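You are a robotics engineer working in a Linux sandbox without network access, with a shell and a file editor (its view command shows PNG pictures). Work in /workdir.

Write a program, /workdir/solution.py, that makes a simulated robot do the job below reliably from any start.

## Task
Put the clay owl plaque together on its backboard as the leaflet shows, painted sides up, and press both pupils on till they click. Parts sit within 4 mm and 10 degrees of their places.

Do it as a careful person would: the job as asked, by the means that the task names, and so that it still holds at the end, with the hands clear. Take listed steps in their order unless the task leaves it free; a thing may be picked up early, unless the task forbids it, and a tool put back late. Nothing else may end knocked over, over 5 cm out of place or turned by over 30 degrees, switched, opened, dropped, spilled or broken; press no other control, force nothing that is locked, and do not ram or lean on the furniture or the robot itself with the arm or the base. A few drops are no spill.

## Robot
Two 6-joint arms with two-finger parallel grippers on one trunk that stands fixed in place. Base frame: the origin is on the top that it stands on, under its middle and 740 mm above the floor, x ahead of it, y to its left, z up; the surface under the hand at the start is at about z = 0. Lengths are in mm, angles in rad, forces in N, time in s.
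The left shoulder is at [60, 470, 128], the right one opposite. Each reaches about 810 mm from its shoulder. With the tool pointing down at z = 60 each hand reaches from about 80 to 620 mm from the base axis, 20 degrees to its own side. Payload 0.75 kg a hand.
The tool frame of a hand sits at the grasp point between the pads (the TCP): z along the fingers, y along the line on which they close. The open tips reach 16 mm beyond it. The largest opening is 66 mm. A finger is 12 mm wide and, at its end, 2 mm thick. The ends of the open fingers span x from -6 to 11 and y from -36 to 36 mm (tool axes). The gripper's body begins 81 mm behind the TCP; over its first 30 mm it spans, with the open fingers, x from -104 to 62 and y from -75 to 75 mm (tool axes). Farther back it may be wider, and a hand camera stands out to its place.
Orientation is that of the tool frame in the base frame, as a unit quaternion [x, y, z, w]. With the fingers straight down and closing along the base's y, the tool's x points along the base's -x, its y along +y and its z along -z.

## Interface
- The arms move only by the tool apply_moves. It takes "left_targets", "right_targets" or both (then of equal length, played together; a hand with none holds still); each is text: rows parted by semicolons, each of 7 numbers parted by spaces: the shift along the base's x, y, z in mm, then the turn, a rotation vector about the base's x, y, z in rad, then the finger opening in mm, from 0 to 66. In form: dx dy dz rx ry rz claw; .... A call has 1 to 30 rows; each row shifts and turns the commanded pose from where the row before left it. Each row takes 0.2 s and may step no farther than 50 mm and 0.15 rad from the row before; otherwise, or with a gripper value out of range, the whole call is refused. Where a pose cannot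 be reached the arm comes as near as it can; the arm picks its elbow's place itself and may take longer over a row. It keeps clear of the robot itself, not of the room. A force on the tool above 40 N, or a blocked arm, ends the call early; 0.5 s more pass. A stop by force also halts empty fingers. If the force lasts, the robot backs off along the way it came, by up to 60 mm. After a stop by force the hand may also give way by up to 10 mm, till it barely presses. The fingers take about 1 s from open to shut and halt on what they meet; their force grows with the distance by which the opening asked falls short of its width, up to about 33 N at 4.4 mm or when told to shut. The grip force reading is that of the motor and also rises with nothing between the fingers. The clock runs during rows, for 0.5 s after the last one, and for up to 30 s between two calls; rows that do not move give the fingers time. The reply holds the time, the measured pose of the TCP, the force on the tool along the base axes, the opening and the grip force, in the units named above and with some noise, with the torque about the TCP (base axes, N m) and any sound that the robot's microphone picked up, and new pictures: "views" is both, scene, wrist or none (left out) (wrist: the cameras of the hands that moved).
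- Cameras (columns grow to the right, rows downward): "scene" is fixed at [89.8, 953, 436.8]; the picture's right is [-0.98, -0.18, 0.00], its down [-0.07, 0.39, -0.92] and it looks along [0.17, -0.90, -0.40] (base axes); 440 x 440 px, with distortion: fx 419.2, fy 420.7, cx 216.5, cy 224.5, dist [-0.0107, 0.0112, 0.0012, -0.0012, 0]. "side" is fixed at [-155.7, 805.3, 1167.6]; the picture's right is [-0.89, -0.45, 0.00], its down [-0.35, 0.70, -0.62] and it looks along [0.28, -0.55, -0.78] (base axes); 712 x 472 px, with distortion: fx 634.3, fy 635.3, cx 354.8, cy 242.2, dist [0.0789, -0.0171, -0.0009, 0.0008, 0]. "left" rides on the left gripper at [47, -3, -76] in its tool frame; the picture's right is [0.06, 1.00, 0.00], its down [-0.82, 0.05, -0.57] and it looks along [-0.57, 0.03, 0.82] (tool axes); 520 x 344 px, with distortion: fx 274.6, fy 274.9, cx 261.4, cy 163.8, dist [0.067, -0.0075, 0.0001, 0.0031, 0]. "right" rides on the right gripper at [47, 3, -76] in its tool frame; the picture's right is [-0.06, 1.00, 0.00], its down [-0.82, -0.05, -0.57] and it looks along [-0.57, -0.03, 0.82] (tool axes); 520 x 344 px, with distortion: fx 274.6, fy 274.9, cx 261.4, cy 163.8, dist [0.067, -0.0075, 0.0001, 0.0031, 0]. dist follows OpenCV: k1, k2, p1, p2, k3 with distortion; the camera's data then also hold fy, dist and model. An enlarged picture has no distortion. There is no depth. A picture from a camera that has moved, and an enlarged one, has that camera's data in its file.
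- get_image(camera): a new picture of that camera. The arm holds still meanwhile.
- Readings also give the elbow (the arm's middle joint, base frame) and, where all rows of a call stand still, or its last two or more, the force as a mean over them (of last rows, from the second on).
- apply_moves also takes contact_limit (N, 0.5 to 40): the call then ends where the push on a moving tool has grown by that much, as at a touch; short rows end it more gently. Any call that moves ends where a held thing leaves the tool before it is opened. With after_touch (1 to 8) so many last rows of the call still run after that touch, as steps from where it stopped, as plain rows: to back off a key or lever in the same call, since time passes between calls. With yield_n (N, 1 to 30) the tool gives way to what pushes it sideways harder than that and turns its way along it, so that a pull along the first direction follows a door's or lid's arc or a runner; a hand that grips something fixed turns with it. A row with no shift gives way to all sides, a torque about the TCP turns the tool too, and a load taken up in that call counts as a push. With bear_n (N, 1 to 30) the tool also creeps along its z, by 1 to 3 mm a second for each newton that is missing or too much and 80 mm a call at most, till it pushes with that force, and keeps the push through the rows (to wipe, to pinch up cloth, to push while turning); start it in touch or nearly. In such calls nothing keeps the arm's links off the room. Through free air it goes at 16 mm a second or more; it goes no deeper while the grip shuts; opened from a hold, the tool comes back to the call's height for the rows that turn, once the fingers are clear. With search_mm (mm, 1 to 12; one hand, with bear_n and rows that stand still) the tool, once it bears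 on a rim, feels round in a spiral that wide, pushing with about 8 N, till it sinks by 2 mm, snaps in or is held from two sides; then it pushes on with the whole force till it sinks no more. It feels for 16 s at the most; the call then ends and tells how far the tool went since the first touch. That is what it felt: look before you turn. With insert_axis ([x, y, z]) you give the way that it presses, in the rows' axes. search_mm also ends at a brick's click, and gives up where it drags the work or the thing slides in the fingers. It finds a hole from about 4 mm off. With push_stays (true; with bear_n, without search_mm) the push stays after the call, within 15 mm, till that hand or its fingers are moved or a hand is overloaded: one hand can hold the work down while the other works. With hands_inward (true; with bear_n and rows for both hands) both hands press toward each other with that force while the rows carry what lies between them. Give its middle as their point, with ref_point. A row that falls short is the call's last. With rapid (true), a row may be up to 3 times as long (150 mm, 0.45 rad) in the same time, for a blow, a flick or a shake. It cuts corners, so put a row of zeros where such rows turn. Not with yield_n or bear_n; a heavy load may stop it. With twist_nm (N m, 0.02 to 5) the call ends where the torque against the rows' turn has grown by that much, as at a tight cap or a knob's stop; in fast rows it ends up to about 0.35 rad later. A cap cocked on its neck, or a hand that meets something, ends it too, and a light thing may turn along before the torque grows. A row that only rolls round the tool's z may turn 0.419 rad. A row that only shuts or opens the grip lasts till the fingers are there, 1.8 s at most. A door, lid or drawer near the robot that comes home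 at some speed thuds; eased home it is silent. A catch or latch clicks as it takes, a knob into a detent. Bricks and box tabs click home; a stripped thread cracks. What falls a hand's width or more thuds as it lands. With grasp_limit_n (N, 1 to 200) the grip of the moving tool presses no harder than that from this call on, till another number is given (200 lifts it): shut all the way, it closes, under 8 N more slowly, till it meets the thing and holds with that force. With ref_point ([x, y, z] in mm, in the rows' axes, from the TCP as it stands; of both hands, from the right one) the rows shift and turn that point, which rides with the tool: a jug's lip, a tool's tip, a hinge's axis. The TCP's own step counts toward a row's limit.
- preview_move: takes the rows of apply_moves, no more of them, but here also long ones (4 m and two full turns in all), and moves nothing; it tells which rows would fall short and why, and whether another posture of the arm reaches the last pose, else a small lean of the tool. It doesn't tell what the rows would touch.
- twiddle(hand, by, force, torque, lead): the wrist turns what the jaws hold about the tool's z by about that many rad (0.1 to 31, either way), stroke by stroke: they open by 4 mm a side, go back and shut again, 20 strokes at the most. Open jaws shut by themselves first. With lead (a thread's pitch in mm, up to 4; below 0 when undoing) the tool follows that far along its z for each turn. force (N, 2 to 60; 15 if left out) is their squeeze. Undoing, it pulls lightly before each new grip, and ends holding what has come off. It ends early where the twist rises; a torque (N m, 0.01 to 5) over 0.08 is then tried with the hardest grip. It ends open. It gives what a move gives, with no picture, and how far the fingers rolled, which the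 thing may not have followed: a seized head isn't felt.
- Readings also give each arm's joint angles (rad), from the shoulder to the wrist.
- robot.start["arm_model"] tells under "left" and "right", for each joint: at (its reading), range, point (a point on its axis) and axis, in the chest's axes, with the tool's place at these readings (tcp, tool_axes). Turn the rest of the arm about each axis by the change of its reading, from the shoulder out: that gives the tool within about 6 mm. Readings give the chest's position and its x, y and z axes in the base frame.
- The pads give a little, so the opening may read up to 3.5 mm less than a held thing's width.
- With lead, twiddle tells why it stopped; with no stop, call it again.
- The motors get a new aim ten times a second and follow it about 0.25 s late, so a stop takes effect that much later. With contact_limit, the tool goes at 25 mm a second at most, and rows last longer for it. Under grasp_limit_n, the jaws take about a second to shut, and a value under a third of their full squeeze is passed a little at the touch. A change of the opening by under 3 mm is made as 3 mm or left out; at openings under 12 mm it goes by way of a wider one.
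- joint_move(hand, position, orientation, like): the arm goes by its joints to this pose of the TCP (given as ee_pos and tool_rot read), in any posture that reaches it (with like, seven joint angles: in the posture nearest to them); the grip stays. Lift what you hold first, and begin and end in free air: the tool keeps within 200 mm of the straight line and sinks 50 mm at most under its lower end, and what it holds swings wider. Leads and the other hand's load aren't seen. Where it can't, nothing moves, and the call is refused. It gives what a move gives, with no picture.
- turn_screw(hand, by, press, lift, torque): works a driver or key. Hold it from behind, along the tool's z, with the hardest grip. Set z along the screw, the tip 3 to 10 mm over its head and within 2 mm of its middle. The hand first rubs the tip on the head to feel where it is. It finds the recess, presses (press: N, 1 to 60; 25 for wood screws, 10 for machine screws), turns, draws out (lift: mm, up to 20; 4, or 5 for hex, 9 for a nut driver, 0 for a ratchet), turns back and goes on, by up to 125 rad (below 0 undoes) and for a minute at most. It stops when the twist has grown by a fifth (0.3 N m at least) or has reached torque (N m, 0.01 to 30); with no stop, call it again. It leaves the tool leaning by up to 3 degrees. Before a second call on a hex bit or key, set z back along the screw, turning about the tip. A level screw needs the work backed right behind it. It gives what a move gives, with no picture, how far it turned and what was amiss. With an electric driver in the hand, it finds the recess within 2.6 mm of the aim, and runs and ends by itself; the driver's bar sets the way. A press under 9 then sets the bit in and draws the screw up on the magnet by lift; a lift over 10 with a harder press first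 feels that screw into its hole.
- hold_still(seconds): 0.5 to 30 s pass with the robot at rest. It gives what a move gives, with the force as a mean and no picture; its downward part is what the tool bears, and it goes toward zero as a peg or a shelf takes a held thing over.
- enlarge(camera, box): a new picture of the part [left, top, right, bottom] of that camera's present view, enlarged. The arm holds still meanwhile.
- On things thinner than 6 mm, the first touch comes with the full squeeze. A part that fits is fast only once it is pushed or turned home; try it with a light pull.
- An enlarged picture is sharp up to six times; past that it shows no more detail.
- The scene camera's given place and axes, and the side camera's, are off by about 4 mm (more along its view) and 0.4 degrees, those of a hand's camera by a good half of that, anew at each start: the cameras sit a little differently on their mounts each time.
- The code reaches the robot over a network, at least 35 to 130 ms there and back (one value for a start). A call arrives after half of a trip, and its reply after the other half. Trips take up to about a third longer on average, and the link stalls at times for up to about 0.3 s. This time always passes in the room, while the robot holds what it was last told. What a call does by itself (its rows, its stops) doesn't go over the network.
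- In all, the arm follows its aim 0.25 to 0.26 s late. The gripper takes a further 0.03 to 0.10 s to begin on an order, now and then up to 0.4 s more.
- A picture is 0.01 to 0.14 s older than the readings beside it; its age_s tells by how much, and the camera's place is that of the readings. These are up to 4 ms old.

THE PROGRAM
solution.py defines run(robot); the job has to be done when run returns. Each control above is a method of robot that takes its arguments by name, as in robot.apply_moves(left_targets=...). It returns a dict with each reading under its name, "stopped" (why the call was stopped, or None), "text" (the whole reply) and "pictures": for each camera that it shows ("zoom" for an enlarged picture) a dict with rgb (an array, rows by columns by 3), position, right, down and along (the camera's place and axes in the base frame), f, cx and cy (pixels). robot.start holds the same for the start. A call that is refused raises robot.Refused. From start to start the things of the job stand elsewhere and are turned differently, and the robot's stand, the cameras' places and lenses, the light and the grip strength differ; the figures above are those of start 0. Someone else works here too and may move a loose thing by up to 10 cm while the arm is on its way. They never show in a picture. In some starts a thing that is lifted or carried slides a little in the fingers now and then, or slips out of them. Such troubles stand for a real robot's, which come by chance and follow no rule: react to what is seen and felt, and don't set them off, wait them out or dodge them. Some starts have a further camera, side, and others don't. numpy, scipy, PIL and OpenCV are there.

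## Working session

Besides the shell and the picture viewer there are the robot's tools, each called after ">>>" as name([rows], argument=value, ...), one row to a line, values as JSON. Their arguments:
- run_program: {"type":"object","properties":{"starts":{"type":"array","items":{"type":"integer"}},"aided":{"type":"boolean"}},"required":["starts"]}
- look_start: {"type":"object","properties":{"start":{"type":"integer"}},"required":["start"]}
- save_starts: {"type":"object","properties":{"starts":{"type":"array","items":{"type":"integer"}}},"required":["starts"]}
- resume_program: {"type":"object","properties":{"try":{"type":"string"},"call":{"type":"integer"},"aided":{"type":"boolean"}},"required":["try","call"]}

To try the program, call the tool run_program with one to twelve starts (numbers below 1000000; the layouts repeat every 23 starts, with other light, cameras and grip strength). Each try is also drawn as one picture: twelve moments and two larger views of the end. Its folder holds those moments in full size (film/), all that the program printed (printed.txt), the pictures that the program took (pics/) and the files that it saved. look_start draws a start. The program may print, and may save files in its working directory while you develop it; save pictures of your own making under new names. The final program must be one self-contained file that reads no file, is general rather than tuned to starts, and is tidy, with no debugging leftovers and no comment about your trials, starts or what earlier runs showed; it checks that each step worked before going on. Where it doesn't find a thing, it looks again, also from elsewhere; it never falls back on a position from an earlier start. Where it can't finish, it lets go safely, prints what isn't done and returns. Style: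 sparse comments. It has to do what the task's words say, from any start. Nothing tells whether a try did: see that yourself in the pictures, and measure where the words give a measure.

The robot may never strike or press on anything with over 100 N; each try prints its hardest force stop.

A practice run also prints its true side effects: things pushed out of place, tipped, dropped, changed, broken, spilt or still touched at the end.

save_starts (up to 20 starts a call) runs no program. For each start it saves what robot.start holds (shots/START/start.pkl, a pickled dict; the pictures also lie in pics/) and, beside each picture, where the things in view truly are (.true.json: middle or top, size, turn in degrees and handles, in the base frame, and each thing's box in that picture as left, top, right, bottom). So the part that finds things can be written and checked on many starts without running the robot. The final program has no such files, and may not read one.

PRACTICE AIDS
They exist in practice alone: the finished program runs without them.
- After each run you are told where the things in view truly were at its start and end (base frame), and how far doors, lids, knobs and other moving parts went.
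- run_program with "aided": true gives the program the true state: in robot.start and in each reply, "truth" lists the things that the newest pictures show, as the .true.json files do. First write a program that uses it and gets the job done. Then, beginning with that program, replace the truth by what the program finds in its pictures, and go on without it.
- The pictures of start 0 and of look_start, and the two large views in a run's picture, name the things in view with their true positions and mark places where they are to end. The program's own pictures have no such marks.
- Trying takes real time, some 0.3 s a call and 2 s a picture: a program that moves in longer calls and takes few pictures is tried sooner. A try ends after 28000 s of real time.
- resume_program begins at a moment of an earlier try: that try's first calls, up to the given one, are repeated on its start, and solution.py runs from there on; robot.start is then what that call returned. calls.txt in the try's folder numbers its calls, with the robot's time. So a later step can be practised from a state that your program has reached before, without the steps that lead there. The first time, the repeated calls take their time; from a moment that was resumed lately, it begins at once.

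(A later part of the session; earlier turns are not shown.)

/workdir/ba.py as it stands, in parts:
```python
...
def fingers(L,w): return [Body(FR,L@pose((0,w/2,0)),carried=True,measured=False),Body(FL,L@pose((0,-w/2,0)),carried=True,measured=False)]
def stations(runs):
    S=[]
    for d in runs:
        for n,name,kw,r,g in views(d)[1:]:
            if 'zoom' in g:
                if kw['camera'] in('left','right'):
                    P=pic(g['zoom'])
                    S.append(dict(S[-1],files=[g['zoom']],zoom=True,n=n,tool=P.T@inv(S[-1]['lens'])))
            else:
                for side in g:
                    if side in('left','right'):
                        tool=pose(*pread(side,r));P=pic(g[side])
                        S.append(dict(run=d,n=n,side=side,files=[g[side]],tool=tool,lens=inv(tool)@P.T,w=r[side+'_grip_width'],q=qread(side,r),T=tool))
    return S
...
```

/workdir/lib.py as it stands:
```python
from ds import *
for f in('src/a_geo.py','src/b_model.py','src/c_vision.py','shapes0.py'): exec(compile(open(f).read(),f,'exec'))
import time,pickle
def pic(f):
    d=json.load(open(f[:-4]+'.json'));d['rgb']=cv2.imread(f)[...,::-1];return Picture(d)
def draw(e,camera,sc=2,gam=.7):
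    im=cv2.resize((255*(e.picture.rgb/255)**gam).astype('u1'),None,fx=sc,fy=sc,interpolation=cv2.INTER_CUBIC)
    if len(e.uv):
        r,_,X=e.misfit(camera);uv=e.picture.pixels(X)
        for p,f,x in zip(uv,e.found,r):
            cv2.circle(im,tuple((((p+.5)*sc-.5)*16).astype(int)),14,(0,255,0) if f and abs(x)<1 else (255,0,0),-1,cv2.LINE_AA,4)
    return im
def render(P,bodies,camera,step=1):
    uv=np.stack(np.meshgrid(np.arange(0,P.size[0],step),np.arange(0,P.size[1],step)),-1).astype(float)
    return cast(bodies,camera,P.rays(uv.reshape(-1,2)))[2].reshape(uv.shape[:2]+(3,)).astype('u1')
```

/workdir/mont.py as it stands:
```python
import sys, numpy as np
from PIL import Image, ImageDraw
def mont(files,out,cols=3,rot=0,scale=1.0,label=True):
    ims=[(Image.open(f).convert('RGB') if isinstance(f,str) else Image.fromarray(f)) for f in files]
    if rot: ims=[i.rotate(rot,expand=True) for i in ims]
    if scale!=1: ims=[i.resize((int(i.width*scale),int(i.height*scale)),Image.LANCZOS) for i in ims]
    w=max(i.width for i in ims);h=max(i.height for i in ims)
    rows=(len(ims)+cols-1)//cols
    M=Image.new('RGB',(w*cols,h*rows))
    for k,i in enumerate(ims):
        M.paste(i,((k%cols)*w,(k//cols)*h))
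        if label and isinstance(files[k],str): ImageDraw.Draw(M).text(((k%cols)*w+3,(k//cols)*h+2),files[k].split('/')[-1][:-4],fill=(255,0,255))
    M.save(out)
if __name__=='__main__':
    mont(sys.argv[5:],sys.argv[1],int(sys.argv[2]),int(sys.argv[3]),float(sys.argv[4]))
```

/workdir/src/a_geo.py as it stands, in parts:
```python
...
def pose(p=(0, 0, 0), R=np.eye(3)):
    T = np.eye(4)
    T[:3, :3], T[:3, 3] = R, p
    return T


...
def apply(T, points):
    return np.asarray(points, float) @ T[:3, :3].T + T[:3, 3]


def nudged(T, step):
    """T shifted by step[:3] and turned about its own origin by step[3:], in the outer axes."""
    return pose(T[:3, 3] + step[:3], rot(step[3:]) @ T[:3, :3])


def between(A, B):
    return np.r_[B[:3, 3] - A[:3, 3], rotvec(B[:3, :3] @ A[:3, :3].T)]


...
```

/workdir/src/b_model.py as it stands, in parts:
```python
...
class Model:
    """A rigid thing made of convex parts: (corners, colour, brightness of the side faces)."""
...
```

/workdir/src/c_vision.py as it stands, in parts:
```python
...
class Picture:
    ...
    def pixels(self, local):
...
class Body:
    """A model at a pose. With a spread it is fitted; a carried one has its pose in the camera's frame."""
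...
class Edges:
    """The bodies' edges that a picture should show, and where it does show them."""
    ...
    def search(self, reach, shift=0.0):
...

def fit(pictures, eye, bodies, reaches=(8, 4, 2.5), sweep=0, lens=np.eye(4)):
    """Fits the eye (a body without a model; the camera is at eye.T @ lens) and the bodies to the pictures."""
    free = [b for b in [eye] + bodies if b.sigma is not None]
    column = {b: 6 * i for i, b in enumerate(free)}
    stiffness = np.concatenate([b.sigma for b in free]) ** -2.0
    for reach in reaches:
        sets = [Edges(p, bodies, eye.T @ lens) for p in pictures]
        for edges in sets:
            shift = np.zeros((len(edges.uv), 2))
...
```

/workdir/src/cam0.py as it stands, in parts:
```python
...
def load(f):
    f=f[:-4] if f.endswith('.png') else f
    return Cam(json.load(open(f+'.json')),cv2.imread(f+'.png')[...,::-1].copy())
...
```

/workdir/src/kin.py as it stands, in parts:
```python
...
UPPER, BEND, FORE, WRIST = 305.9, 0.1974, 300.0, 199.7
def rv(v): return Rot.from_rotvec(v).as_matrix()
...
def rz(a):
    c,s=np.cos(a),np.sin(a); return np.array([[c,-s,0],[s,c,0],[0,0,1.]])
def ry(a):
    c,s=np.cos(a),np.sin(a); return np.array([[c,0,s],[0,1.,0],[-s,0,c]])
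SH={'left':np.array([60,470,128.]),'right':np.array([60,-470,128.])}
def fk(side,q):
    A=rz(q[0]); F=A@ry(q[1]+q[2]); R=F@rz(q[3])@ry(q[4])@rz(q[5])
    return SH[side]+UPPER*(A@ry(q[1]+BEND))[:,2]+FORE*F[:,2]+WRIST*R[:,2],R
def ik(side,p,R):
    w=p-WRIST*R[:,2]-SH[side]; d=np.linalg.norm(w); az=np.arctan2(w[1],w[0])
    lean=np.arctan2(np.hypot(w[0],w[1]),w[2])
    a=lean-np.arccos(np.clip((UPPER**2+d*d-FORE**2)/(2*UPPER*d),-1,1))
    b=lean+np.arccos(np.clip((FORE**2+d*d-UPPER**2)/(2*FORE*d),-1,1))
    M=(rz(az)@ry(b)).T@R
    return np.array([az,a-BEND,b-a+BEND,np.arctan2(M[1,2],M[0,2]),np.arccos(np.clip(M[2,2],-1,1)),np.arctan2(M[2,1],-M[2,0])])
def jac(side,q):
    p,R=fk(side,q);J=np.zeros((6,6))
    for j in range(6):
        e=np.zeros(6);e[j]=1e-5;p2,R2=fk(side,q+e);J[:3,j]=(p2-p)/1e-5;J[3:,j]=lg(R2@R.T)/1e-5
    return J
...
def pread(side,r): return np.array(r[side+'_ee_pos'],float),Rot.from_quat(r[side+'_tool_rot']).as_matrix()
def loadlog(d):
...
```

View /workdir/tmp/a.png

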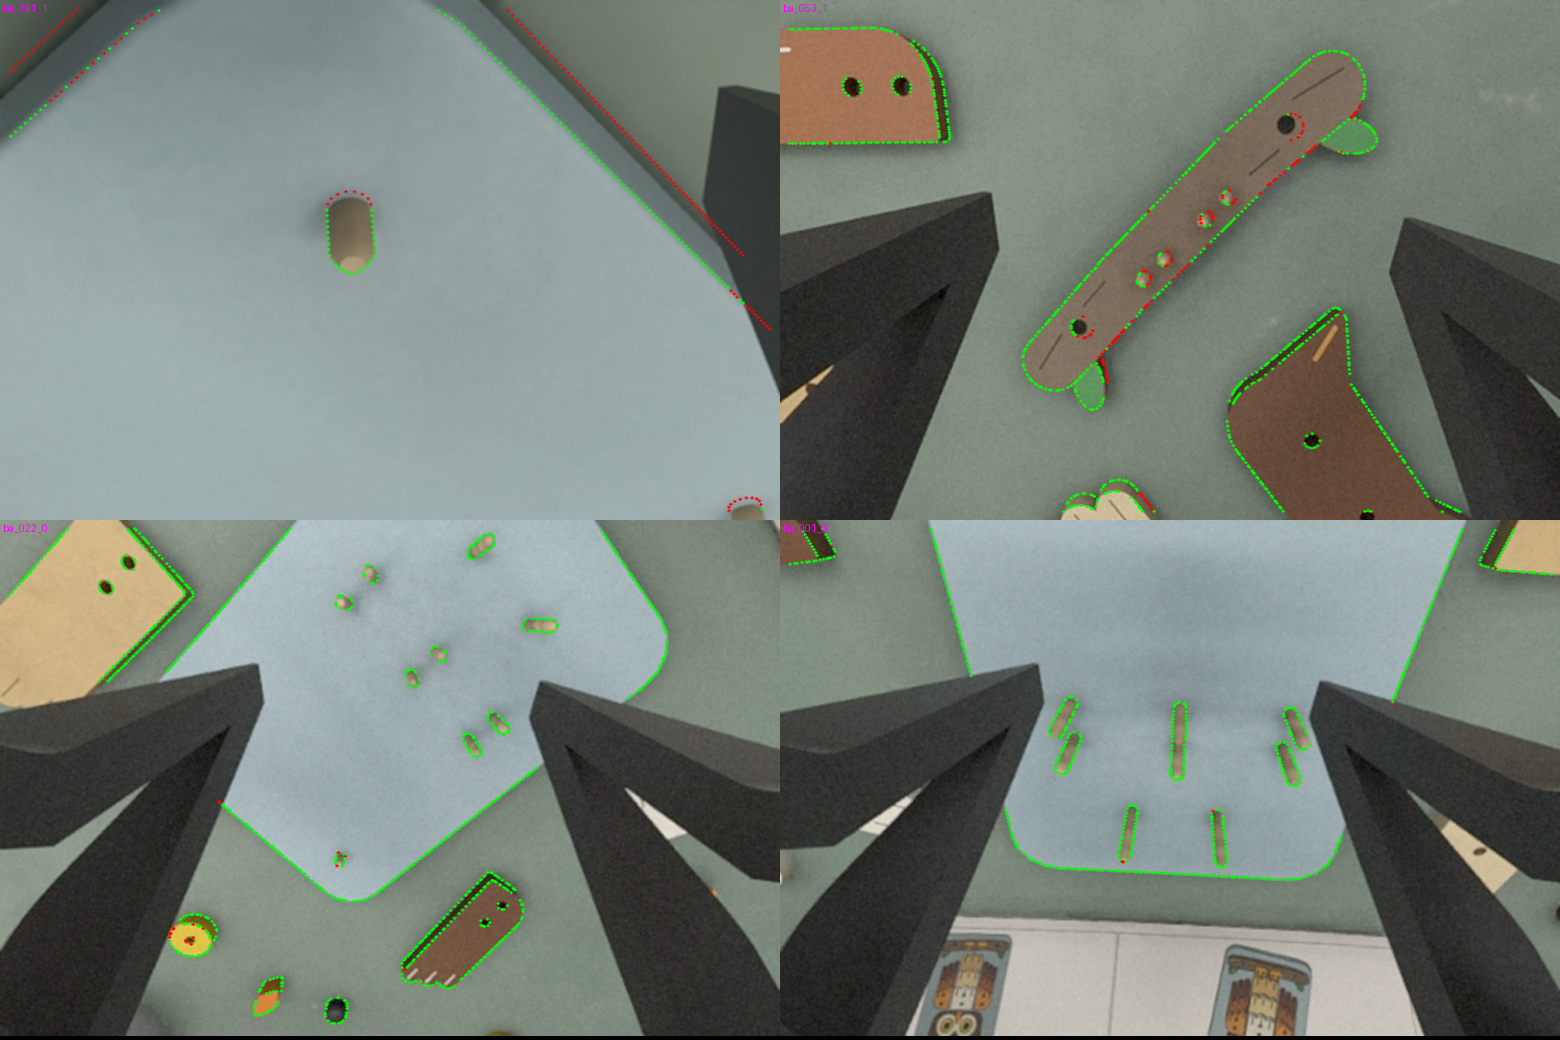

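```bash
cd /workdir && cat > an2.py <<'E'
from ba import *
from scipy.optimize import least_squares
P,T,TS=pickle.load(open('ba.pkl','rb'))
S=stations(['runs/005_start0','runs/006_start0','runs/007_start0'])
for side in('left','right'):
    D=[(ik(side,s['tool'][:3,3],s['tool'][:3,:3]),s['tool'],t,s['run']) for s,t in zip(S,TS) if s['side']==side and not s.get('zoom')]
    def feats(q):
        A=rz(q[0]);F=A@ry(q[1]+q[2]);p,R=fk(side,q);u=A[:,0];w=F@rz(q[3])
        r1=UPPER*np.sin(q[1]+BEND);r2=FORE*np.sin(q[1]+q[2]);r3=R[:,2]@u
        return r1/300,r2/300,r3,np.cross(R[:,2],UP)@w[:,1],np.cross(R[:,2],UP)@F[:,2]
    def model(x,q,n):
        d=x[:6].copy()
        if n>9:
            f=feats(q);d[1]+=x[9]*(f[0]+.7*f[1]);d[2]+=x[10]*f[1];d[4]+=x[11]*f[3];d[3]+=x[12]*f[4]
        M=pose(*fk(side,q+d))@pose(x[6:9],rot(x[13:16]) if n>13 else np.eye(3))
        if n>16: M=pose(x[16:19],rot([x[19],x[20],0]))@M
        return M
    def res(x,n): return np.concatenate([between(model(x,q,n),t)*[1,1,1,150,150,150] for q,_,t,_ in D]+[x*.01])
    e0=np.array([between(a,t) for q,a,t,_ in D])*[1,1,1,57.3,57.3,57.3]
    print(side,len(D),'raw mean',e0.mean(0),'sd',e0.std(0))
    for n in(9,13,16,21):
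        x=least_squares(res,np.zeros(n),args=(n,),loss='soft_l1').x
        e=np.array([between(model(x,q,n),t) for q,_,t,_ in D])*[1,1,1,57.3,57.3,57.3]
        print(n,'mad',1.48*np.median(abs(e),0),'sd',e.std(0));print('    off',x[:6]*57.3,'eye',x[6:9],'sag',x[9:13]*57.3,x[13:16]*57.3,x[16:19],x[19:]*57.3)
    dq=np.array([np.linalg.solve(jac(side,q),between(model(x,q,n),t)) for q,_,t,_ in D])*1000
    print('joint resid mrad',1.48*np.median(abs(dq),0))
E
python3 an2.py; cat an1.py; python3 -c "
import json;print(json.load(open('shots/0/pics/'+sorted(__import__('os').listdir('shots/0/pics'))[2])))" | cut -c1-700; ls start0/pics shots/0/pics
```

```text
left 48 raw mean [-1.65 -2.27  1.87 -1.68  0.16 -0.61] sd [1.73 1.48 0.99 0.32 0.67 0.23]
9 mad [0.75 1.47 0.86 0.26 0.19 0.07] sd [0.6  1.13 0.75 0.19 0.15 0.08]
    off [ 0.26 -0.54  0.72 -1.43 -1.13  1.28] eye [-0.43 -1.35 -1.8 ] sag [] [] [] []
13 mad [0.53 1.25 0.55 0.23 0.1  0.08] sd [0.55 1.05 0.54 0.21 0.14 0.07]
    off [ 0.27 -0.96 -1.39 -1.42 -0.88  1.28] eye [-0.42 -1.37 -0.17] sag [ 0.23  2.07 -0.43 -0.77] [] [] []
16 mad [0.5  1.37 0.49 0.17 0.1  0.05] sd [0.54 1.08 0.52 0.14 0.1  0.06]
    off [ 0.25 -0.86 -1.5  -1.42 -0.93  0.7 ] eye [-0.56 -1.36 -0.72] sag [ 0.19  2.23 -0.07 -0.27] [ 0.14 -0.18  0.57] [] []
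21 mad [0.29 0.22 0.22 0.05 0.05 0.06] sd [0.35 0.26 0.2  0.06 0.06 0.05]
    off [ 0.41 -0.2  -0.65 -1.29 -0.68  0.36] eye [-0.5  -1.09 -2.11] sag [0.   0.38 0.12 0.15] [ 0.09 -0.21  1.03] [-4.2   1.28 -1.41] [-0.02  0.23]
joint resid mrad [0.96 1.28 1.68 1.09 0.92 0.96]
right 59 raw mean [-2.61  2.7  -2.87  1.98  0.67 -0.12] sd [3.1  2.72 1.86 0.33 0.65 0.37]
9 mad [0.73 1.04 1.   0.17 0.23 0.1 ] sd [0.89 0.86 0.93 0.23 0.35 0.08]
    off [-0.45 -0.63  0.91  2.   -1.27 -1.  ] eye [-2.59  2.67  2.96] sag [] [] [] []
13 mad [0.72 0.96 0.6  0.23 0.24 0.08] sd [0.88 0.84 0.69 0.23 0.36 0.1 ]
    off [-0.44 -0.86 -0.25  1.97 -1.41 -0.99] eye [-2.61  2.73  2.58] sag [0.15 1.38 0.07 0.33] [] [] []
16 mad [0.63 0.85 0.59 0.14 0.16 0.08] sd [0.89 0.81 0.7  0.14 0.31 0.09]
    off [-0.46 -1.02 -0.35  2.01 -1.41  2.86] eye [-2.3   2.89  3.33] sag [ 0.2   1.49 -0.27 -0.18] [ 0.11  0.27 -3.87] [] []
21 mad [0.55 0.23 0.26 0.08 0.1  0.07] sd [0.72 0.37 0.46 0.12 0.28 0.07]
    off [-0.47 -0.4  -0.25  1.81 -1.17  1.73] eye [-2.17  2.75  1.89] sag [ 0.02  0.63 -0.05  0.06] [ 0.11  0.26 -2.68] [-2.63 -1.35 -0.68] [0.14 0.19]
joint resid mrad [1.69 2.38 3.27 1.71 2.6  2.84]
import sys; sys.path.insert(0,'src')
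from kin import *
np.set_printoptions(suppress=True,linewidth=200,precision=1)
L=loadlog(sys.argv[1])
cmd={s:pread(s,L[0][3]) for s in SH}
prev={s:ik(s,*cmd[s]) for s in SH}
for n,name,kw,r,t in L[1:]:
    if name!='apply_moves': continue
    for s in SH:
        if s+'_targets' in kw:
            p,R=cmd[s]
            for row in kw[s+'_targets'].split(';'):
                v=np.array(row.split(),float);p=p+v[:3];R=rv(v[3:6])@R
            cmd[s]=p,R
            qc=ik(s,p,R);qm=qread(s,r);qi=ik(s,*pread(s,r))
            J=jac(s,qm);J[:3]/=1000
            tau=J.T@np.r_[r[s+'_contact_force'],r[s+'_ft_torque']]
            print(n,s[0],'dq',(qc-prev[s])*1e3,'e',(qm-qc)*1e3,'tau',np.array2string(tau,precision=2),'fk',fk(s,qm)[0]-pread(s,r)[0])
            prev[s]=qc
{'time_s': 0.0, 'things': [{'name': 'plaque backboard', 'centre': [372.0, 52.0, 26.0], 'size': [194.0, 264.0, 51.0], 'yaw': -90.0, 'tilt': 0, 'foot_top_z': [0.0, 51.0], 'box': [101, -21, 337, 180]}, {'name': 'long breast piece', 'centre': [262.0, 199.0, 5.0], 'size': [56.0, 129.0, 10.0], 'yaw': -94.0, 'tilt': 0, 'foot_top_z': [0.0, 10.0], 'box': [348, -22, 433, 27]}, {'name': 'medium breast piece', 'centre': [458.0, 232.0, 5.0], 'size': [56.0, 91.0, 10.0], 'yaw': -99.0, 'tilt': 0, 'foot_top_z': [0.0, 10.0], 'box': [342, 112, 417, 182]}, {'name': 'short breast piece', 'centre': [455.0, -121.0, 5.0], 'size': [55.0, 52.0, 10.0], 'yaw': 162.0, 'tilt': 0, 'foot_top_z': [0.0, 10.0], 'box': [47, 10
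shots/0/pics:
000_left.json
000_left.png
000_left.true.json
000_right.json
000_right.png
000_right.true.json
000_scene.json
000_scene.png
000_scene.true.json
000_side.json
000_side.png
000_side.true.json

start0/pics:
000_left.json
000_left.png
000_right.json
000_right.png
000_scene.json
000_scene.png
000_side.json
000_side.png
```

```bash
cd /workdir && cat > an3.py <<'E'
import sys; sys.path.insert(0,'src')
from kin import *
np.set_printoptions(suppress=True,linewidth=200,precision=1)
rows=[]
for d in sys.argv[1:]:
  L=loadlog(d)
  cmd={s:(pread(s,L[0][3])[0],np.diag([-1.,1,-1])) for s in SH}
  pq={s:ik(s,*pread(s,L[0][3])) for s in SH}
  for n,name,kw,r,t in L[1:]:
    if name!='apply_moves': continue
    for s in SH:
        if s+'_targets' in kw:
            p,R=cmd[s];k=0
            for row in kw[s+'_targets'].split(';'):
                v=np.array(row.split(),float);p=p+v[:3];R=rv(v[3:6])@R;k+=1
            cmd[s]=p,R
            qc=ik(s,p,R);qm=ik(s,*pread(s,r))
            J=jac(s,qm);J[:3]/=1000
            tau=J.T@np.r_[r[s+'_contact_force'],r[s+'_ft_torque']]
            rows.append((d,n,s,k,qm-pq[s],qc-qm,tau,qm));pq[s]=qm
for key in sorted({(r[0],r[2]) for r in rows}):
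    R=[r for r in rows if (r[0],r[2])==key];dq,e,tau,q=[np.array([r[i] for r in R]) for i in(4,5,6,7)]
    print(key,len(R))
    for j in range(6):
        a=np.polyfit(e[:,j],tau[:,j],1);res=np.std(np.polyval(a,e[:,j])-tau[:,j])
        f=lambda m:'%6.1f+-%4.1f(%2d)'%(np.median(e[m,j])*1e3,1.48e3*np.median(abs(e[m,j]-np.median(e[m,j]))),m.sum()) if m.any() else ' '*16
        print('  j',j,'k %.1f tau0 %.2f res %.2f'%(a[0],a[1],res),'| big+',f(dq[:,j]>.05),'big-',f(dq[:,j]<-.05),'small+',f((dq[:,j]>.002)&(dq[:,j]<.05)),'small-',f((dq[:,j]<-.002)&(dq[:,j]>-.05)))
E
python3 an3.py runs/005_start0 runs/006_start0; python3 an1.py runs/005_start0 | sed -n 4,34p | cut -c1-150
```

```text
('runs/005_start0', 'left') 38
  j 0 k -70.0 tau0 0.10 res 0.31 | big+    3.2+- 2.8( 7) big-   -1.1+- 2.5( 5) small+    4.4+- 0.9( 4) small-   -2.3+- 0.2( 2)
  j 1 k 69.0 tau0 0.48 res 1.65 | big+   12.0+- 2.1( 4) big-  -13.9+-12.3( 7) small+   11.6+- 0.3( 3) small-  -28.2+- 0.0( 1)
  j 2 k -372.3 tau0 1.48 res 2.31 | big+   12.4+- 7.8( 9) big-   -4.5+- 6.1( 4) small+    7.3+- 3.3( 5) small-  -11.6+- 0.9( 7)
  j 3 k 15.3 tau0 0.09 res 0.17 | big+                  big-                  small+   -0.6+- 3.3( 4) small-   -0.6+- 4.0( 5)
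  j 4 k 240.1 tau0 4.58 res 2.11 | big+  -18.8+- 8.1( 3) big-  -19.7+- 0.7( 3) small+   -7.9+- 2.4( 8) small-  -16.9+- 3.1(10)
  j 5 k -4.6 tau0 -0.00 res 0.02 | big+   -1.8+- 2.9( 6) big-   -4.8+- 4.2( 6) small+   -1.3+- 1.0( 4) small-   -8.1+- 0.0( 2)
('runs/005_start0', 'right') 10
  j 0 k -89.9 tau0 -0.03 res 0.21 | big+    3.2+- 1.4( 4) big-   -4.8+- 1.5( 5) small+    3.1+- 0.0( 1) small-                 
  j 1 k 47.3 tau0 0.30 res 0.65 | big+   12.7+- 4.3( 4) big-   -1.3+-13.4( 5) small+   15.8+- 0.0( 1) small-                 
  j 2 k -320.5 tau0 1.92 res 2.30 | big+   11.3+- 4.0( 5) big-   -6.7+- 1.3( 5) small+                  small-                 
  j 3 k 26.4 tau0 0.09 res 0.15 | big+                  big-                  small+   -3.3+- 3.7( 3) small-    1.0+- 1.5( 3)
  j 4 k 378.8 tau0 7.84 res 1.05 | big+  -15.7+- 2.1( 2) big-  -25.2+- 6.0( 5) small+  -17.2+-10.1( 3) small-                 
  j 5 k -3.7 tau0 0.01 res 0.04 | big+    4.4+- 0.9( 3) big-   -2.8+- 2.9( 6) small+    3.0+- 0.0( 1) small-                 
('runs/006_start0', 'left') 38
  j 0 k -27.6 tau0 0.02 res 0.85 | big+    2.9+- 5.7(16) big-   -6.2+- 3.6(15) small+    1.3+- 1.1( 4) small-   -6.8+- 5.7( 3)
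  j 1 k 52.1 tau0 1.36 res 1.12 | big+    2.8+- 9.4(17) big-  -19.5+-10.3(18) small+                  small-   -7.8+- 0.7( 3)
  j 2 k -211.3 tau0 4.29 res 4.16 | big+   26.9+- 6.2(19) big-    6.4+-10.3(16) small+   17.9+- 0.0( 1) small-   22.5+-24.6( 2)
  j 3 k -2.2 tau0 -0.00 res 0.30 | big+    6.8+- 4.6(10) big-   -4.5+-11.6( 8) small+    6.2+- 9.3( 8) small-   -9.9+- 8.2( 9)
  j 4 k 35.2 tau0 1.43 res 3.36 | big+  -25.6+-14.1(12) big-  -36.4+- 8.3(13) small+  -31.0+-10.1( 5) small-  -30.1+- 9.2( 8)
  j 5 k -0.1 tau0 0.00 res 0.04 | big+    1.5+-12.2(19) big-   -6.3+-14.7(16) small+   -8.3+-10.7( 2) small-   -0.4+- 0.0( 1)
('runs/006_start0', 'right') 43
  j 0 k -16.1 tau0 0.01 res 0.67 | big+    4.6+- 4.4(20) big-   -1.3+- 2.9(20) small+                  small-   -5.1+- 0.0( 1)
  j 1 k 57.3 tau0 1.18 res 0.77 | big+    7.2+- 6.2(20) big-  -21.0+- 8.3(20) small+   13.6+- 0.0( 1) small-  -17.1+-18.1( 2)
  j 2 k -298.1 tau0 2.85 res 3.23 | big+   18.4+- 7.6(21) big-   -3.7+- 9.2(21) small+                  small-   12.6+- 0.0( 1)
  j 3 k -7.5 tau0 0.02 res 0.29 | big+    3.9+- 4.9(10) big-   -5.2+- 7.1(12) small+    4.3+-15.1(12) small-   -8.8+-16.2( 7)
  j 4 k 44.3 tau0 1.31 res 3.17 | big+  -12.2+-12.4(13) big-  -24.7+- 7.4(19) small+  -17.3+- 7.4( 7) small-  -32.4+-16.2( 4)
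  j 5 k 0.7 tau0 -0.00 res 0.05 | big+    4.6+-17.2(21) big-   -1.1+- 7.9(20) small+                  small-    6.3+- 0.0( 1)
6 l dq [ 1.6  2.3 -4.  -0.   1.7  1.6] e [ -5.1 -24.2  31.9   1.9  -9.2   0. ] tau [-0.13  1.72  5.36 -0.04  3.98 -0.02] fk [ 0.1 -0.4 -0.2]
7 l dq [ 1.6  2.3 -4.  -0.   1.7  1.6] e [ -5.7 -21.6  29.9   1.9 -10.9   0.4] tau [-0.3   2.24  6.18 -0.09  4.32 -0.02] fk [-0.3 -0.8 -0.4]
8 l dq [ 1.6  2.3 -4.  -0.   1.7  1.6] e [ -3.3 -21.9  28.9   1.9 -12.6   1.8] tau [-0.42  2.19  6.39 -0.11  4.33 -0.01] fk [ 0.3 -0.3 -0.4]
9 l dq [-1.6 -2.3  4.   0.  -1.7 -1.6] e [ -1.7 -17.6  22.9   1.9 -10.9   3.4] tau [0.15 1.93 5.44 0.14 3.63 0.06] fk [ 0.3 -0.4 -0.5]
10 l dq [-1.6 -2.3  4.   0.  -1.7 -1.6] e [ -0.1 -15.2  17.9   1.9  -9.2   5. ] tau [-0.05  2.04  5.27  0.03  3.41  0.02] fk [ 0.3 -0.5 -0.4]
11 l dq [-1.6 -2.3  4.   0.  -1.7 -1.6] e [  1.5 -12.9  15.    1.9  -7.6   4.6] tau [ 0.14 -1.32 -0.81  0.13  0.03  0.04] fk [ 0.2 -0.3 -0.6]
12 l dq [ 1.1 -3.3  5.7 -0.  -2.4  1.1] e [ 0.4 -9.6  9.3  1.9 -5.2  3.5] tau [-0.07 -2.07 -2.83 -0.   -1.26  0.03] fk [ 0.3 -0.3 -0.5]
13 l dq [ 1.1 -3.3  5.7 -0.  -2.4  1.1] e [-0.7 -6.3  9.6  1.9 -3.8  2.4] tau [ 0.93 -2.29 -4.16  0.38 -2.24 -0.01] fk [ 0.   0.1 -0.6]
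14 l dq [ 1.1 -3.3  5.6 -0.  -2.3  1.1] e [-1.8 -3.  11.   1.9 -5.5  1.3] tau [ 0.27 -2.45 -4.33  0.14 -2.28 -0.01] fk [-0.1  0.2 -0.8]
15 l dq [-1.1  3.3 -5.6  0.   2.3 -1.1] e [-0.7 -6.3 16.6  1.9 -7.8  2.4] tau [-0.38  0.14  0.95 -0.14  0.76 -0.03] fk [-0.1  0.1 -0.7]
16 l dq [-1.1  3.3 -5.7  0.   2.4 -1.1] e [  0.4  -9.6  22.3   1.9 -10.2   3.5] tau [0.25 1.68 3.17 0.14 1.81 0.02] fk [-0.1  0.1 -0.7]
17 l dq [-1.1  3.3 -5.7  0.   2.4 -1.1] e [  1.5 -12.9  24.    1.9 -12.6   4.6] tau [0.31 2.39 5.82 0.15 3.6  0.06] fk [ 0.2 -0.3 -0.1]
18 l dq [ 0.  -0.5 -2.5 -0.   3.   0. ] e [  1.5 -12.4  23.5   1.9 -11.6   4.6] tau [0.46 2.61 6.07 0.24 3.73 0.04] fk [ 0.1  0.2 -0.4]
19 l dq [ 0.  -0.5 -2.5 -0.   3.   0. ] e [  1.5 -11.9  24.    1.9 -13.6   4.6] tau [0.07 3.05 6.02 0.11 3.48 0.08] fk [ 0.5 -0.3  0.1]
20 l dq [ 0.  -0.5 -2.5 -0.   3.   0. ] e [  1.5 -10.4  26.5   1.9 -14.6   4.6] tau [0.45 3.16 5.78 0.21 3.19 0.04] fk [ 0.3 -0.  -0.6]
21 l dq [ 0.   0.5  2.5  0.  -3.  -0. ] e [  1.5 -10.9  22.    1.9  -9.6   4.6] tau [0.07 2.91 5.75 0.03 3.4  0.03] fk [ 0.5 -0.2 -0.2]
22 l dq [ 0.   0.5  2.5  0.  -3.  -0. ] e [  1.5 -11.4  19.5   1.9  -6.6   4.6] tau [0.4  0.66 1.59 0.2  1.22 0.04] fk [ 0.5 -0.2 -0.4]
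23 l dq [ 0.   0.5  2.5  0.  -3.  -0. ] e [  1.5 -11.9  17.    1.9  -7.6   4.6] tau [ 0.51 -0.63 -0.15  0.27  0.4   0.04] fk [ 0.7 -0.  -0.5]
24 l dq [0. 0. 0. 0. 0. 0.] e [  1.5 -11.9  17.    1.9  -7.6   4.6] tau [ 0.1  -1.15 -0.54  0.12  0.32  0.08] fk [ 0.7  0.1 -0.4]
25 l dq [0. 0. 0. 0. 0. 0.] e [  1.5 -11.9  17.    1.9  -7.6   4.6] tau [ 0.68 -0.63 -0.16  0.31  0.43  0.03] fk [ 0.7  0.1 -0.3]
26 l dq [ 15.9  23.7 -40.8  -0.   17.1  15.9] e [ -4.4 -19.6  28.7   1.9 -13.7   1.7] tau [-0.26  2.2   6.13 -0.04  4.09 -0.01] fk [-0.2 -0.2 -1. ]
27 l dq [-15.9 -23.7  40.8   0.  -17.1 -15.9] e [ 3.5  4.1  8.   1.9 -5.6  6.6] tau [ 0.19 -1.66 -4.4   0.12 -2.8   0.03] fk [ 0.5 -0.1 -0.4]
28 l dq [ 11.3 -32.5  55.4  -0.  -22.9  11.3] e [-4.8 19.5  8.6  1.9 -3.7  0.3] tau [-0.42 -1.01 -5.9  -0.13 -4.28 -0.02] fk [-0.1 -0.1 -0.7]
29 l dq [-11.3  32.5 -55.4   0.   22.9 -11.3] e [  3.5 -12.9  33.    1.9 -15.6   6.6] tau [0.08 2.62 5.48 0.08 3.19 0.03] fk [ 0.7  0.4 -1.2]
30 l dq [  0.   -4.6 -25.7  -0.   30.3   0. ] e [  1.5  -8.3  30.6   1.9 -16.8   6.6] tau [0.41 3.53 5.74 0.21 2.97 0.02] fk [ 0.2 -0.6 -0.6]
31 l dq [  0.    4.6  25.7   0.  -30.3  -0. ] e [  1.5 -12.9  12.    1.9  -5.6   4.6] tau [ 0.33 -2.57 -3.34  0.2  -1.38  0.03] fk [-0.1  0.1 -1. ]
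32 l dq [-282.6 -249.6  371.     0.  -121.4 -282.6] e [-1.9 14.6  4.   4.9  0.8 -0.8] tau [ 0.16 -0.47 -5.5   0.02 -3.61  0.05] fk [-0.1 -0.3 -0.4]
33 l dq [ 223.1 -157.2  299.5   -0.  -142.4  223.1] e [-2.   7.8  2.5  2.9  3.2  0.1] tau [-0.55 -0.1  -4.79 -0.2  -2.93  0.03] fk [ 0.7 -0.5 -0.2]
34 l dq [ 354.8  148.5 -216.8   -0.    68.3  354.8] e [  1.2 -18.7  17.3  -5.1  -5.1   6.3] tau [-0.51  1.47  5.42 -0.14  2.92  0.  ] fk [ 0.4 -0.3 -0
35 l dq [ 324.6 -170.1  210.7   -0.   -40.6  324.6] e [  4.6  11.4   0.6 -12.    5.5  13.7] tau [ 0.26 -0.14 -4.57  0.24 -2.75  0.02] fk [ 0.  -0.4 -0
36 l dq [ -85.9 -298.1  360.7    0.   -62.6  -85.9] e [ 11.4  -2.5 -11.1 -10.   21.1  18.6] tau [ 0.17 -0.35 -4.59  0.15 -2.4   0.04] fk [ 0.3 -0.1  0
```

```bash
cd /workdir && python3 - <<'E'
from ba import *
S=stations(['runs/007_start0'])
ims=[]
for i in(0,1,4,5,6,7):
    s=S[i];p=pic(s['files'][0]);L=inv(s['lens'])
    im=(255*(p.rgb/255)**.5).astype('u1').copy()
    B=fingers(L,s['w']);r=render(p,B,np.eye(4)@pose((0,0,1000)))
    m=(r[...,0]<40).astype('u1');c,_=cv2.findContours(m,cv2.RETR_LIST,cv2.CHAIN_APPROX_NONE);cv2.drawContours(im,c,-1,(255,0,0),1)
    ims.append(im);print(s['w'])
mont(ims,'tmp/a.png',2,0,1.4)
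E
```

```text
66.0
66.0
35.1
35.1
20.1
20.1
```

View /workdir/tmp/a.png

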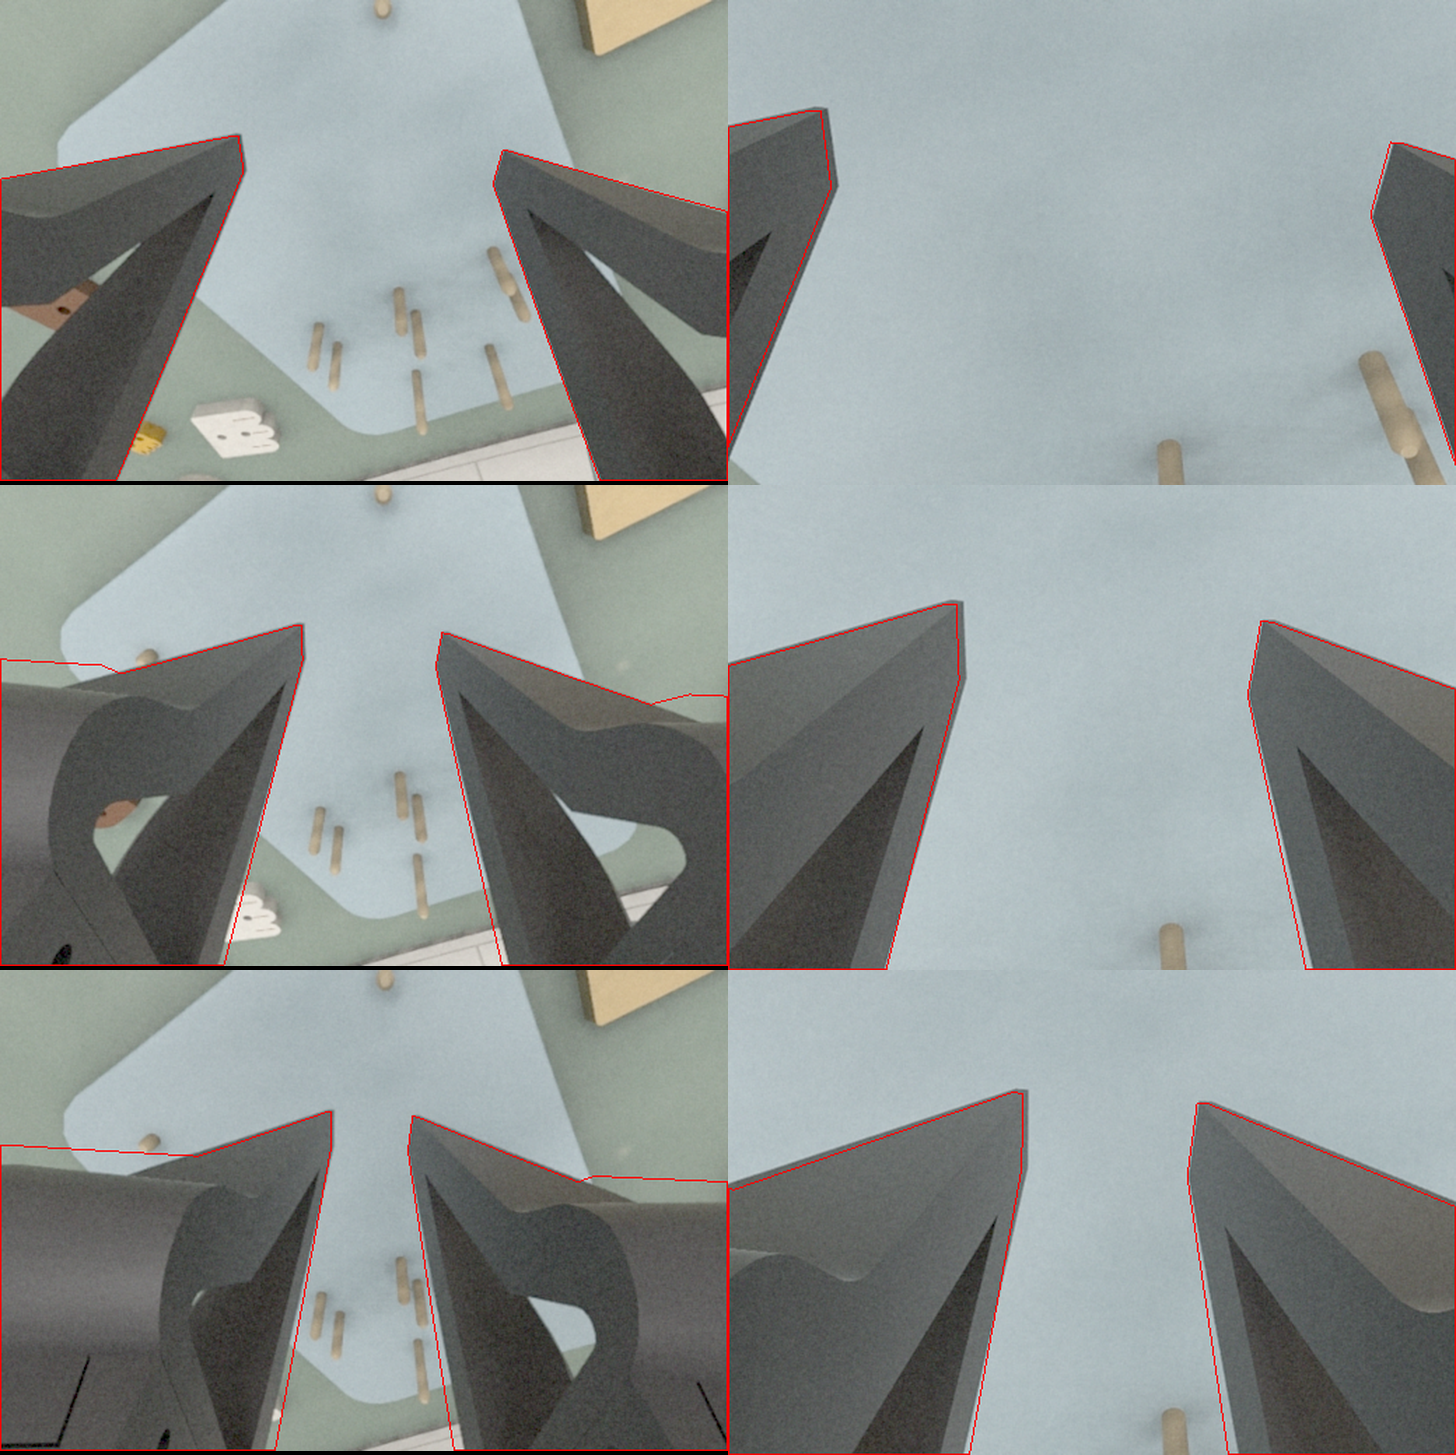

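```bash
cd /workdir && cat > fb.py <<'E'
from ba import *
from scipy.optimize import least_squares
S=stations(['runs/007_start0'])[:20]
V=[(pic(s['files'][0]),s['lens'],s['w'],('0',s['side'])) for s in S if s['w']>10]
for k in range(1,12):
    r=pickle.load(open(f'shots/{k}/start.pkl','rb'))
    for side in('left','right'):
        p=Picture(r['pictures'][side]);V.append((p,inv(pose(*pread(side,r)))@p.T,r[side+'_grip_width'],(str(k),side)))
for side in('left','right'):
    L=np.array([v[1] for v in V if v[3][1]==side]);print(side,L.mean(0).round(4),L.std(0).round(3)[:3].tolist())
keys=sorted({v[3] for v in V})
def tip(x,s):
    a=np.array([(x[0],x[2],x[3]),(x[1],x[2],x[3]),(x[0],x[2]+1.3,x[3]),(x[1],x[2]+1.3,x[3])])
    b=np.array([(x[4],x[5],-12),(x[6],x[7],-12),(x[4],x[9],-12),(x[8],x[9],-12)])
    return np.vstack([a,b])*(1,s,1)
x0=np.r_[-.8,8.9,0,16.5,-8.9,1.6,14.7,2.8,15.6,10.9,np.zeros(6*len(keys))];x=x0.copy()
def lensof(x,v): i=10+6*keys.index(v[3]);return nudged(v[1],x[i:i+6])
for it,reach in enumerate((14,8,5,3,3)):
    M=[Model([(tip(x,s),(35,35,35),1.)],.5) for s in(1,-1)];E=[]
    for v in V:
        L=inv(lensof(x,v));B=[Body(m,L@pose((0,s*v[2]/2,0)),carried=True) for m,s in zip(M,(1,-1))]
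        e=Edges(v[0],B,pose((0,0,-1e4)));e.contrast[:,1:]=0;e.search(reach)
        ok=e.found&(e.points[:,2]>(-11 if v[2]>45 else 2));E.append((e,ok))
    def res(x):
        R=[]
        for v,(e,ok) in zip(V,E):
            L=inv(lensof(x,v))
            for b,s in enumerate((1,-1)):
                k=ok&(e.body==b);c=tip(x,s)+(0,s*v[2]/2,0);en=M[b].ends[e.sample[k]];al=M[b].along[e.sample[k]]
                X=apply(L,c[en[:,0]]*(1-al)+c[en[:,1]]*al);R.append(np.sum((v[0].pixels(X)-e.target[k])*e.normal[k],1)/.5)
        return np.concatenate(R+[(x-x0)[:10]/2,x[10:]/np.tile([1.5,1.5,1.5,.004,.004,.004],len(keys))])
    o=least_squares(res,x,loss='soft_l1',x_scale=np.r_[np.ones(10),np.tile([1,1,1,.01,.01,.01],len(keys))],max_nfev=8);x=o.x
    print(it,x[:10],np.median(abs(o.fun))*.5,np.mean([ok.mean() for e,ok in E]))
print(x[10:].reshape(-1,6)*[1,1,1,57,57,57])
E
time python3 fb.py
```

```text
left [[  0.06  -0.82  -0.57  47.07]
 [  1.     0.05   0.03  -3.19]
 [ -0.    -0.58   0.82 -75.32]
 [  0.     0.     0.     1.  ]] [[0.001, 0.001, 0.001, 0.416], [0.0, 0.001, 0.001, 0.505], [0.001, 0.001, 0.001, 0.161]]
right [[ -0.06  -0.82  -0.57  47.01]
 [  1.    -0.05  -0.04   2.75]
 [  0.    -0.58   0.82 -76.42]
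 [  0.     0.     0.     1.  ]] [[0.001, 0.001, 0.001, 0.214], [0.0, 0.001, 0.001, 0.241], [0.001, 0.001, 0.001, 0.205]]
0 [-0.9   9.03 -0.13 16.47 -8.87  1.61 14.7   2.8  15.66 10.95] 1.3225220265082578 0.5550758988518987
1 [-0.53  9.53 -0.12 15.24 -8.95  1.89 14.71  2.8  15.53 11.33] 0.3491070230047742 0.5525595012417445
2 [-0.44  9.57 -0.12 15.11 -8.98  1.92 14.72  2.81 15.45 11.56] 0.22707517387135903 0.5471037500251958
3 [-0.5   9.55 -0.11 15.15 -9.03  1.95 14.73  2.81 15.37 11.76] 0.1858543521546893 0.5674859738469616
4 [ -0.43   9.61  -0.2   15.11 -10.33   2.58  18.31   4.6   14.13  16.53] 0.11907777885696946 0.5699752960102998
[[ 0.69 -0.51 -1.58  0.1  -0.13 -0.21]
 [-1.42  3.16  3.43  0.28  0.18  0.04]
 [-1.72 -2.9  -3.54 -0.91  0.25 -0.37]
 [-2.23  3.49  0.08  0.92  0.24  0.38]
 [-1.11  3.33 -2.09  0.15  0.01 -0.06]
 [-1.77  0.07  2.09  0.44  0.13 -0.15]
 [ 3.83 -0.78 -3.53 -0.43 -0.6  -0.4 ]
 [-1.58  1.92  0.    0.09  0.24  0.27]
 [-2.32 -2.3  -0.34 -0.17 -0.07 -0.15]
 [ 2.26  1.74  1.86 -0.02 -0.26  0.04]
 [ 1.7   1.01 -0.7  -0.02 -0.14  0.08]
 [ 1.53  0.64  3.03  0.02 -0.53  0.14]
 [-1.92 -0.58  3.22 -0.66  0.03 -0.29]
 [-0.78  1.92  1.97  0.38  0.06  0.35]
 [ 1.19 -1.52 -0.75 -0.27  0.02  0.12]
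 [ 0.06  0.37  1.82  0.09  0.06 -0.05]
 [-0.88 -2.14  1.64 -0.37  0.03 -0.15]
 [ 0.94  1.81 -2.06  0.19 -0.16 -0.39]
 [ 1.58 -3.16 -0.75 -0.39 -0.13 -0.41]
 [-1.46 -1.07 -0.09  0.02  0.29  0.2 ]
 [ 1.54 -0.21 -0.06 -0.04 -0.15 -0.05]
 [ 0.24  1.36 -0.24 -0.01  0.12  0.48]
 [-0.64  0.02 -0.47 -0.34 -0.16  0.3 ]
 [ 2.42  0.89 -0.31 -0.17 -0.17  0.23]]
real	0m29.069s
user	0m35.424s
sys	0m0.296s
```

```bash
cd /workdir && sed -i 's|(x-x0)\[:10\]/2,|(x-x0)[:10]/np.r_[2,2,2,2,2,2,.01,.01,2,.05],|; s/15.6,10.9,/15.6,11.6,/; s/enumerate((14,8,5,3,3))/enumerate((14,8,5,3,3,2,2))/' fb.py && python3 fb.py | sed -n '15,15p'; ls shots/*/pics/000_side.png; python3 mont.py tmp/a.png 4 0 0.9 shots/{1,2,3,4,5,7,9,11}/pics/000_scene.png; python3 - <<'E'
import json,glob,numpy as np
for k in range(12):
    T={}
    for f in glob.glob(f'/workdir/shots/{k}/pics/*.true.json'):
        for t in json.load(open(f))['things']: T[(t['name'],tuple(t['centre']))]=t
    b=[t for t in T.values() if 'board' in t['name']][0]
    C=np.array([t['centre'] for t in T.values()])
    print(k,len(T),b['centre'],b['yaw'],b['size'],'x',C[:,0].min(),C[:,0].max(),'y',C[:,1].min(),C[:,1].max())
E
```

```text
6 [-0.69  9.38 -0.15 13.06 -9.25  2.12 14.7   2.8  14.32 12.47] 0.10387383629220145 0.5628431914558206
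shots/0/pics/000_side.png
shots/1/pics/000_side.png
shots/10/pics/000_side.png
shots/11/pics/000_side.png
shots/2/pics/000_side.png
shots/3/pics/000_side.png
shots/4/pics/000_side.png
shots/5/pics/000_side.png
shots/6/pics/000_side.png
shots/7/pics/000_side.png
shots/8/pics/000_side.png
shots/9/pics/000_side.png
0 16 [372.0, 52.0, 26.0] -90.0 [194.0, 264.0, 51.0] x 55.0 519.0 y -344.0 446.0
1 16 [335.0, -10.0, 26.0] -90.0 [194.0, 264.0, 51.0] x 145.0 544.0 y -424.0 381.0
2 16 [340.0, -53.0, 26.0] -89.0 [194.0, 264.0, 51.0] x 98.0 508.0 y -513.0 435.0
3 16 [399.0, 44.0, 26.0] -95.0 [194.0, 264.0, 51.0] x 116.0 548.0 y -317.0 404.0
4 16 [340.0, 41.0, 26.0] 90.0 [194.0, 264.0, 51.0] x 75.0 529.0 y -347.0 465.0
5 16 [330.0, -49.0, 26.0] -88.0 [194.0, 264.0, 51.0] x 99.0 634.0 y -479.0 355.0
6 16 [327.0, 28.0, 26.0] -91.0 [194.0, 264.0, 51.0] x 124.0 565.0 y -427.0 474.0
7 16 [285.0, -60.0, 26.0] -90.0 [194.0, 264.0, 51.0] x 97.0 498.0 y -556.0 403.0
8 16 [335.0, -60.0, 26.0] -90.0 [194.0, 264.0, 51.0] x 68.0 573.0 y -513.0 325.0
9 16 [336.0, 45.0, 26.0] -88.0 [194.0, 264.0, 51.0] x 114.0 568.0 y -423.0 429.0
10 16 [345.0, -13.0, 26.0] -95.0 [194.0, 264.0, 51.0] x 53.0 518.0 y -486.0 424.0
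11 16 [307.0, -56.0, 26.0] -88.0 [194.0, 264.0, 51.0] x 116.0 591.0 y -447.0 296.0
```

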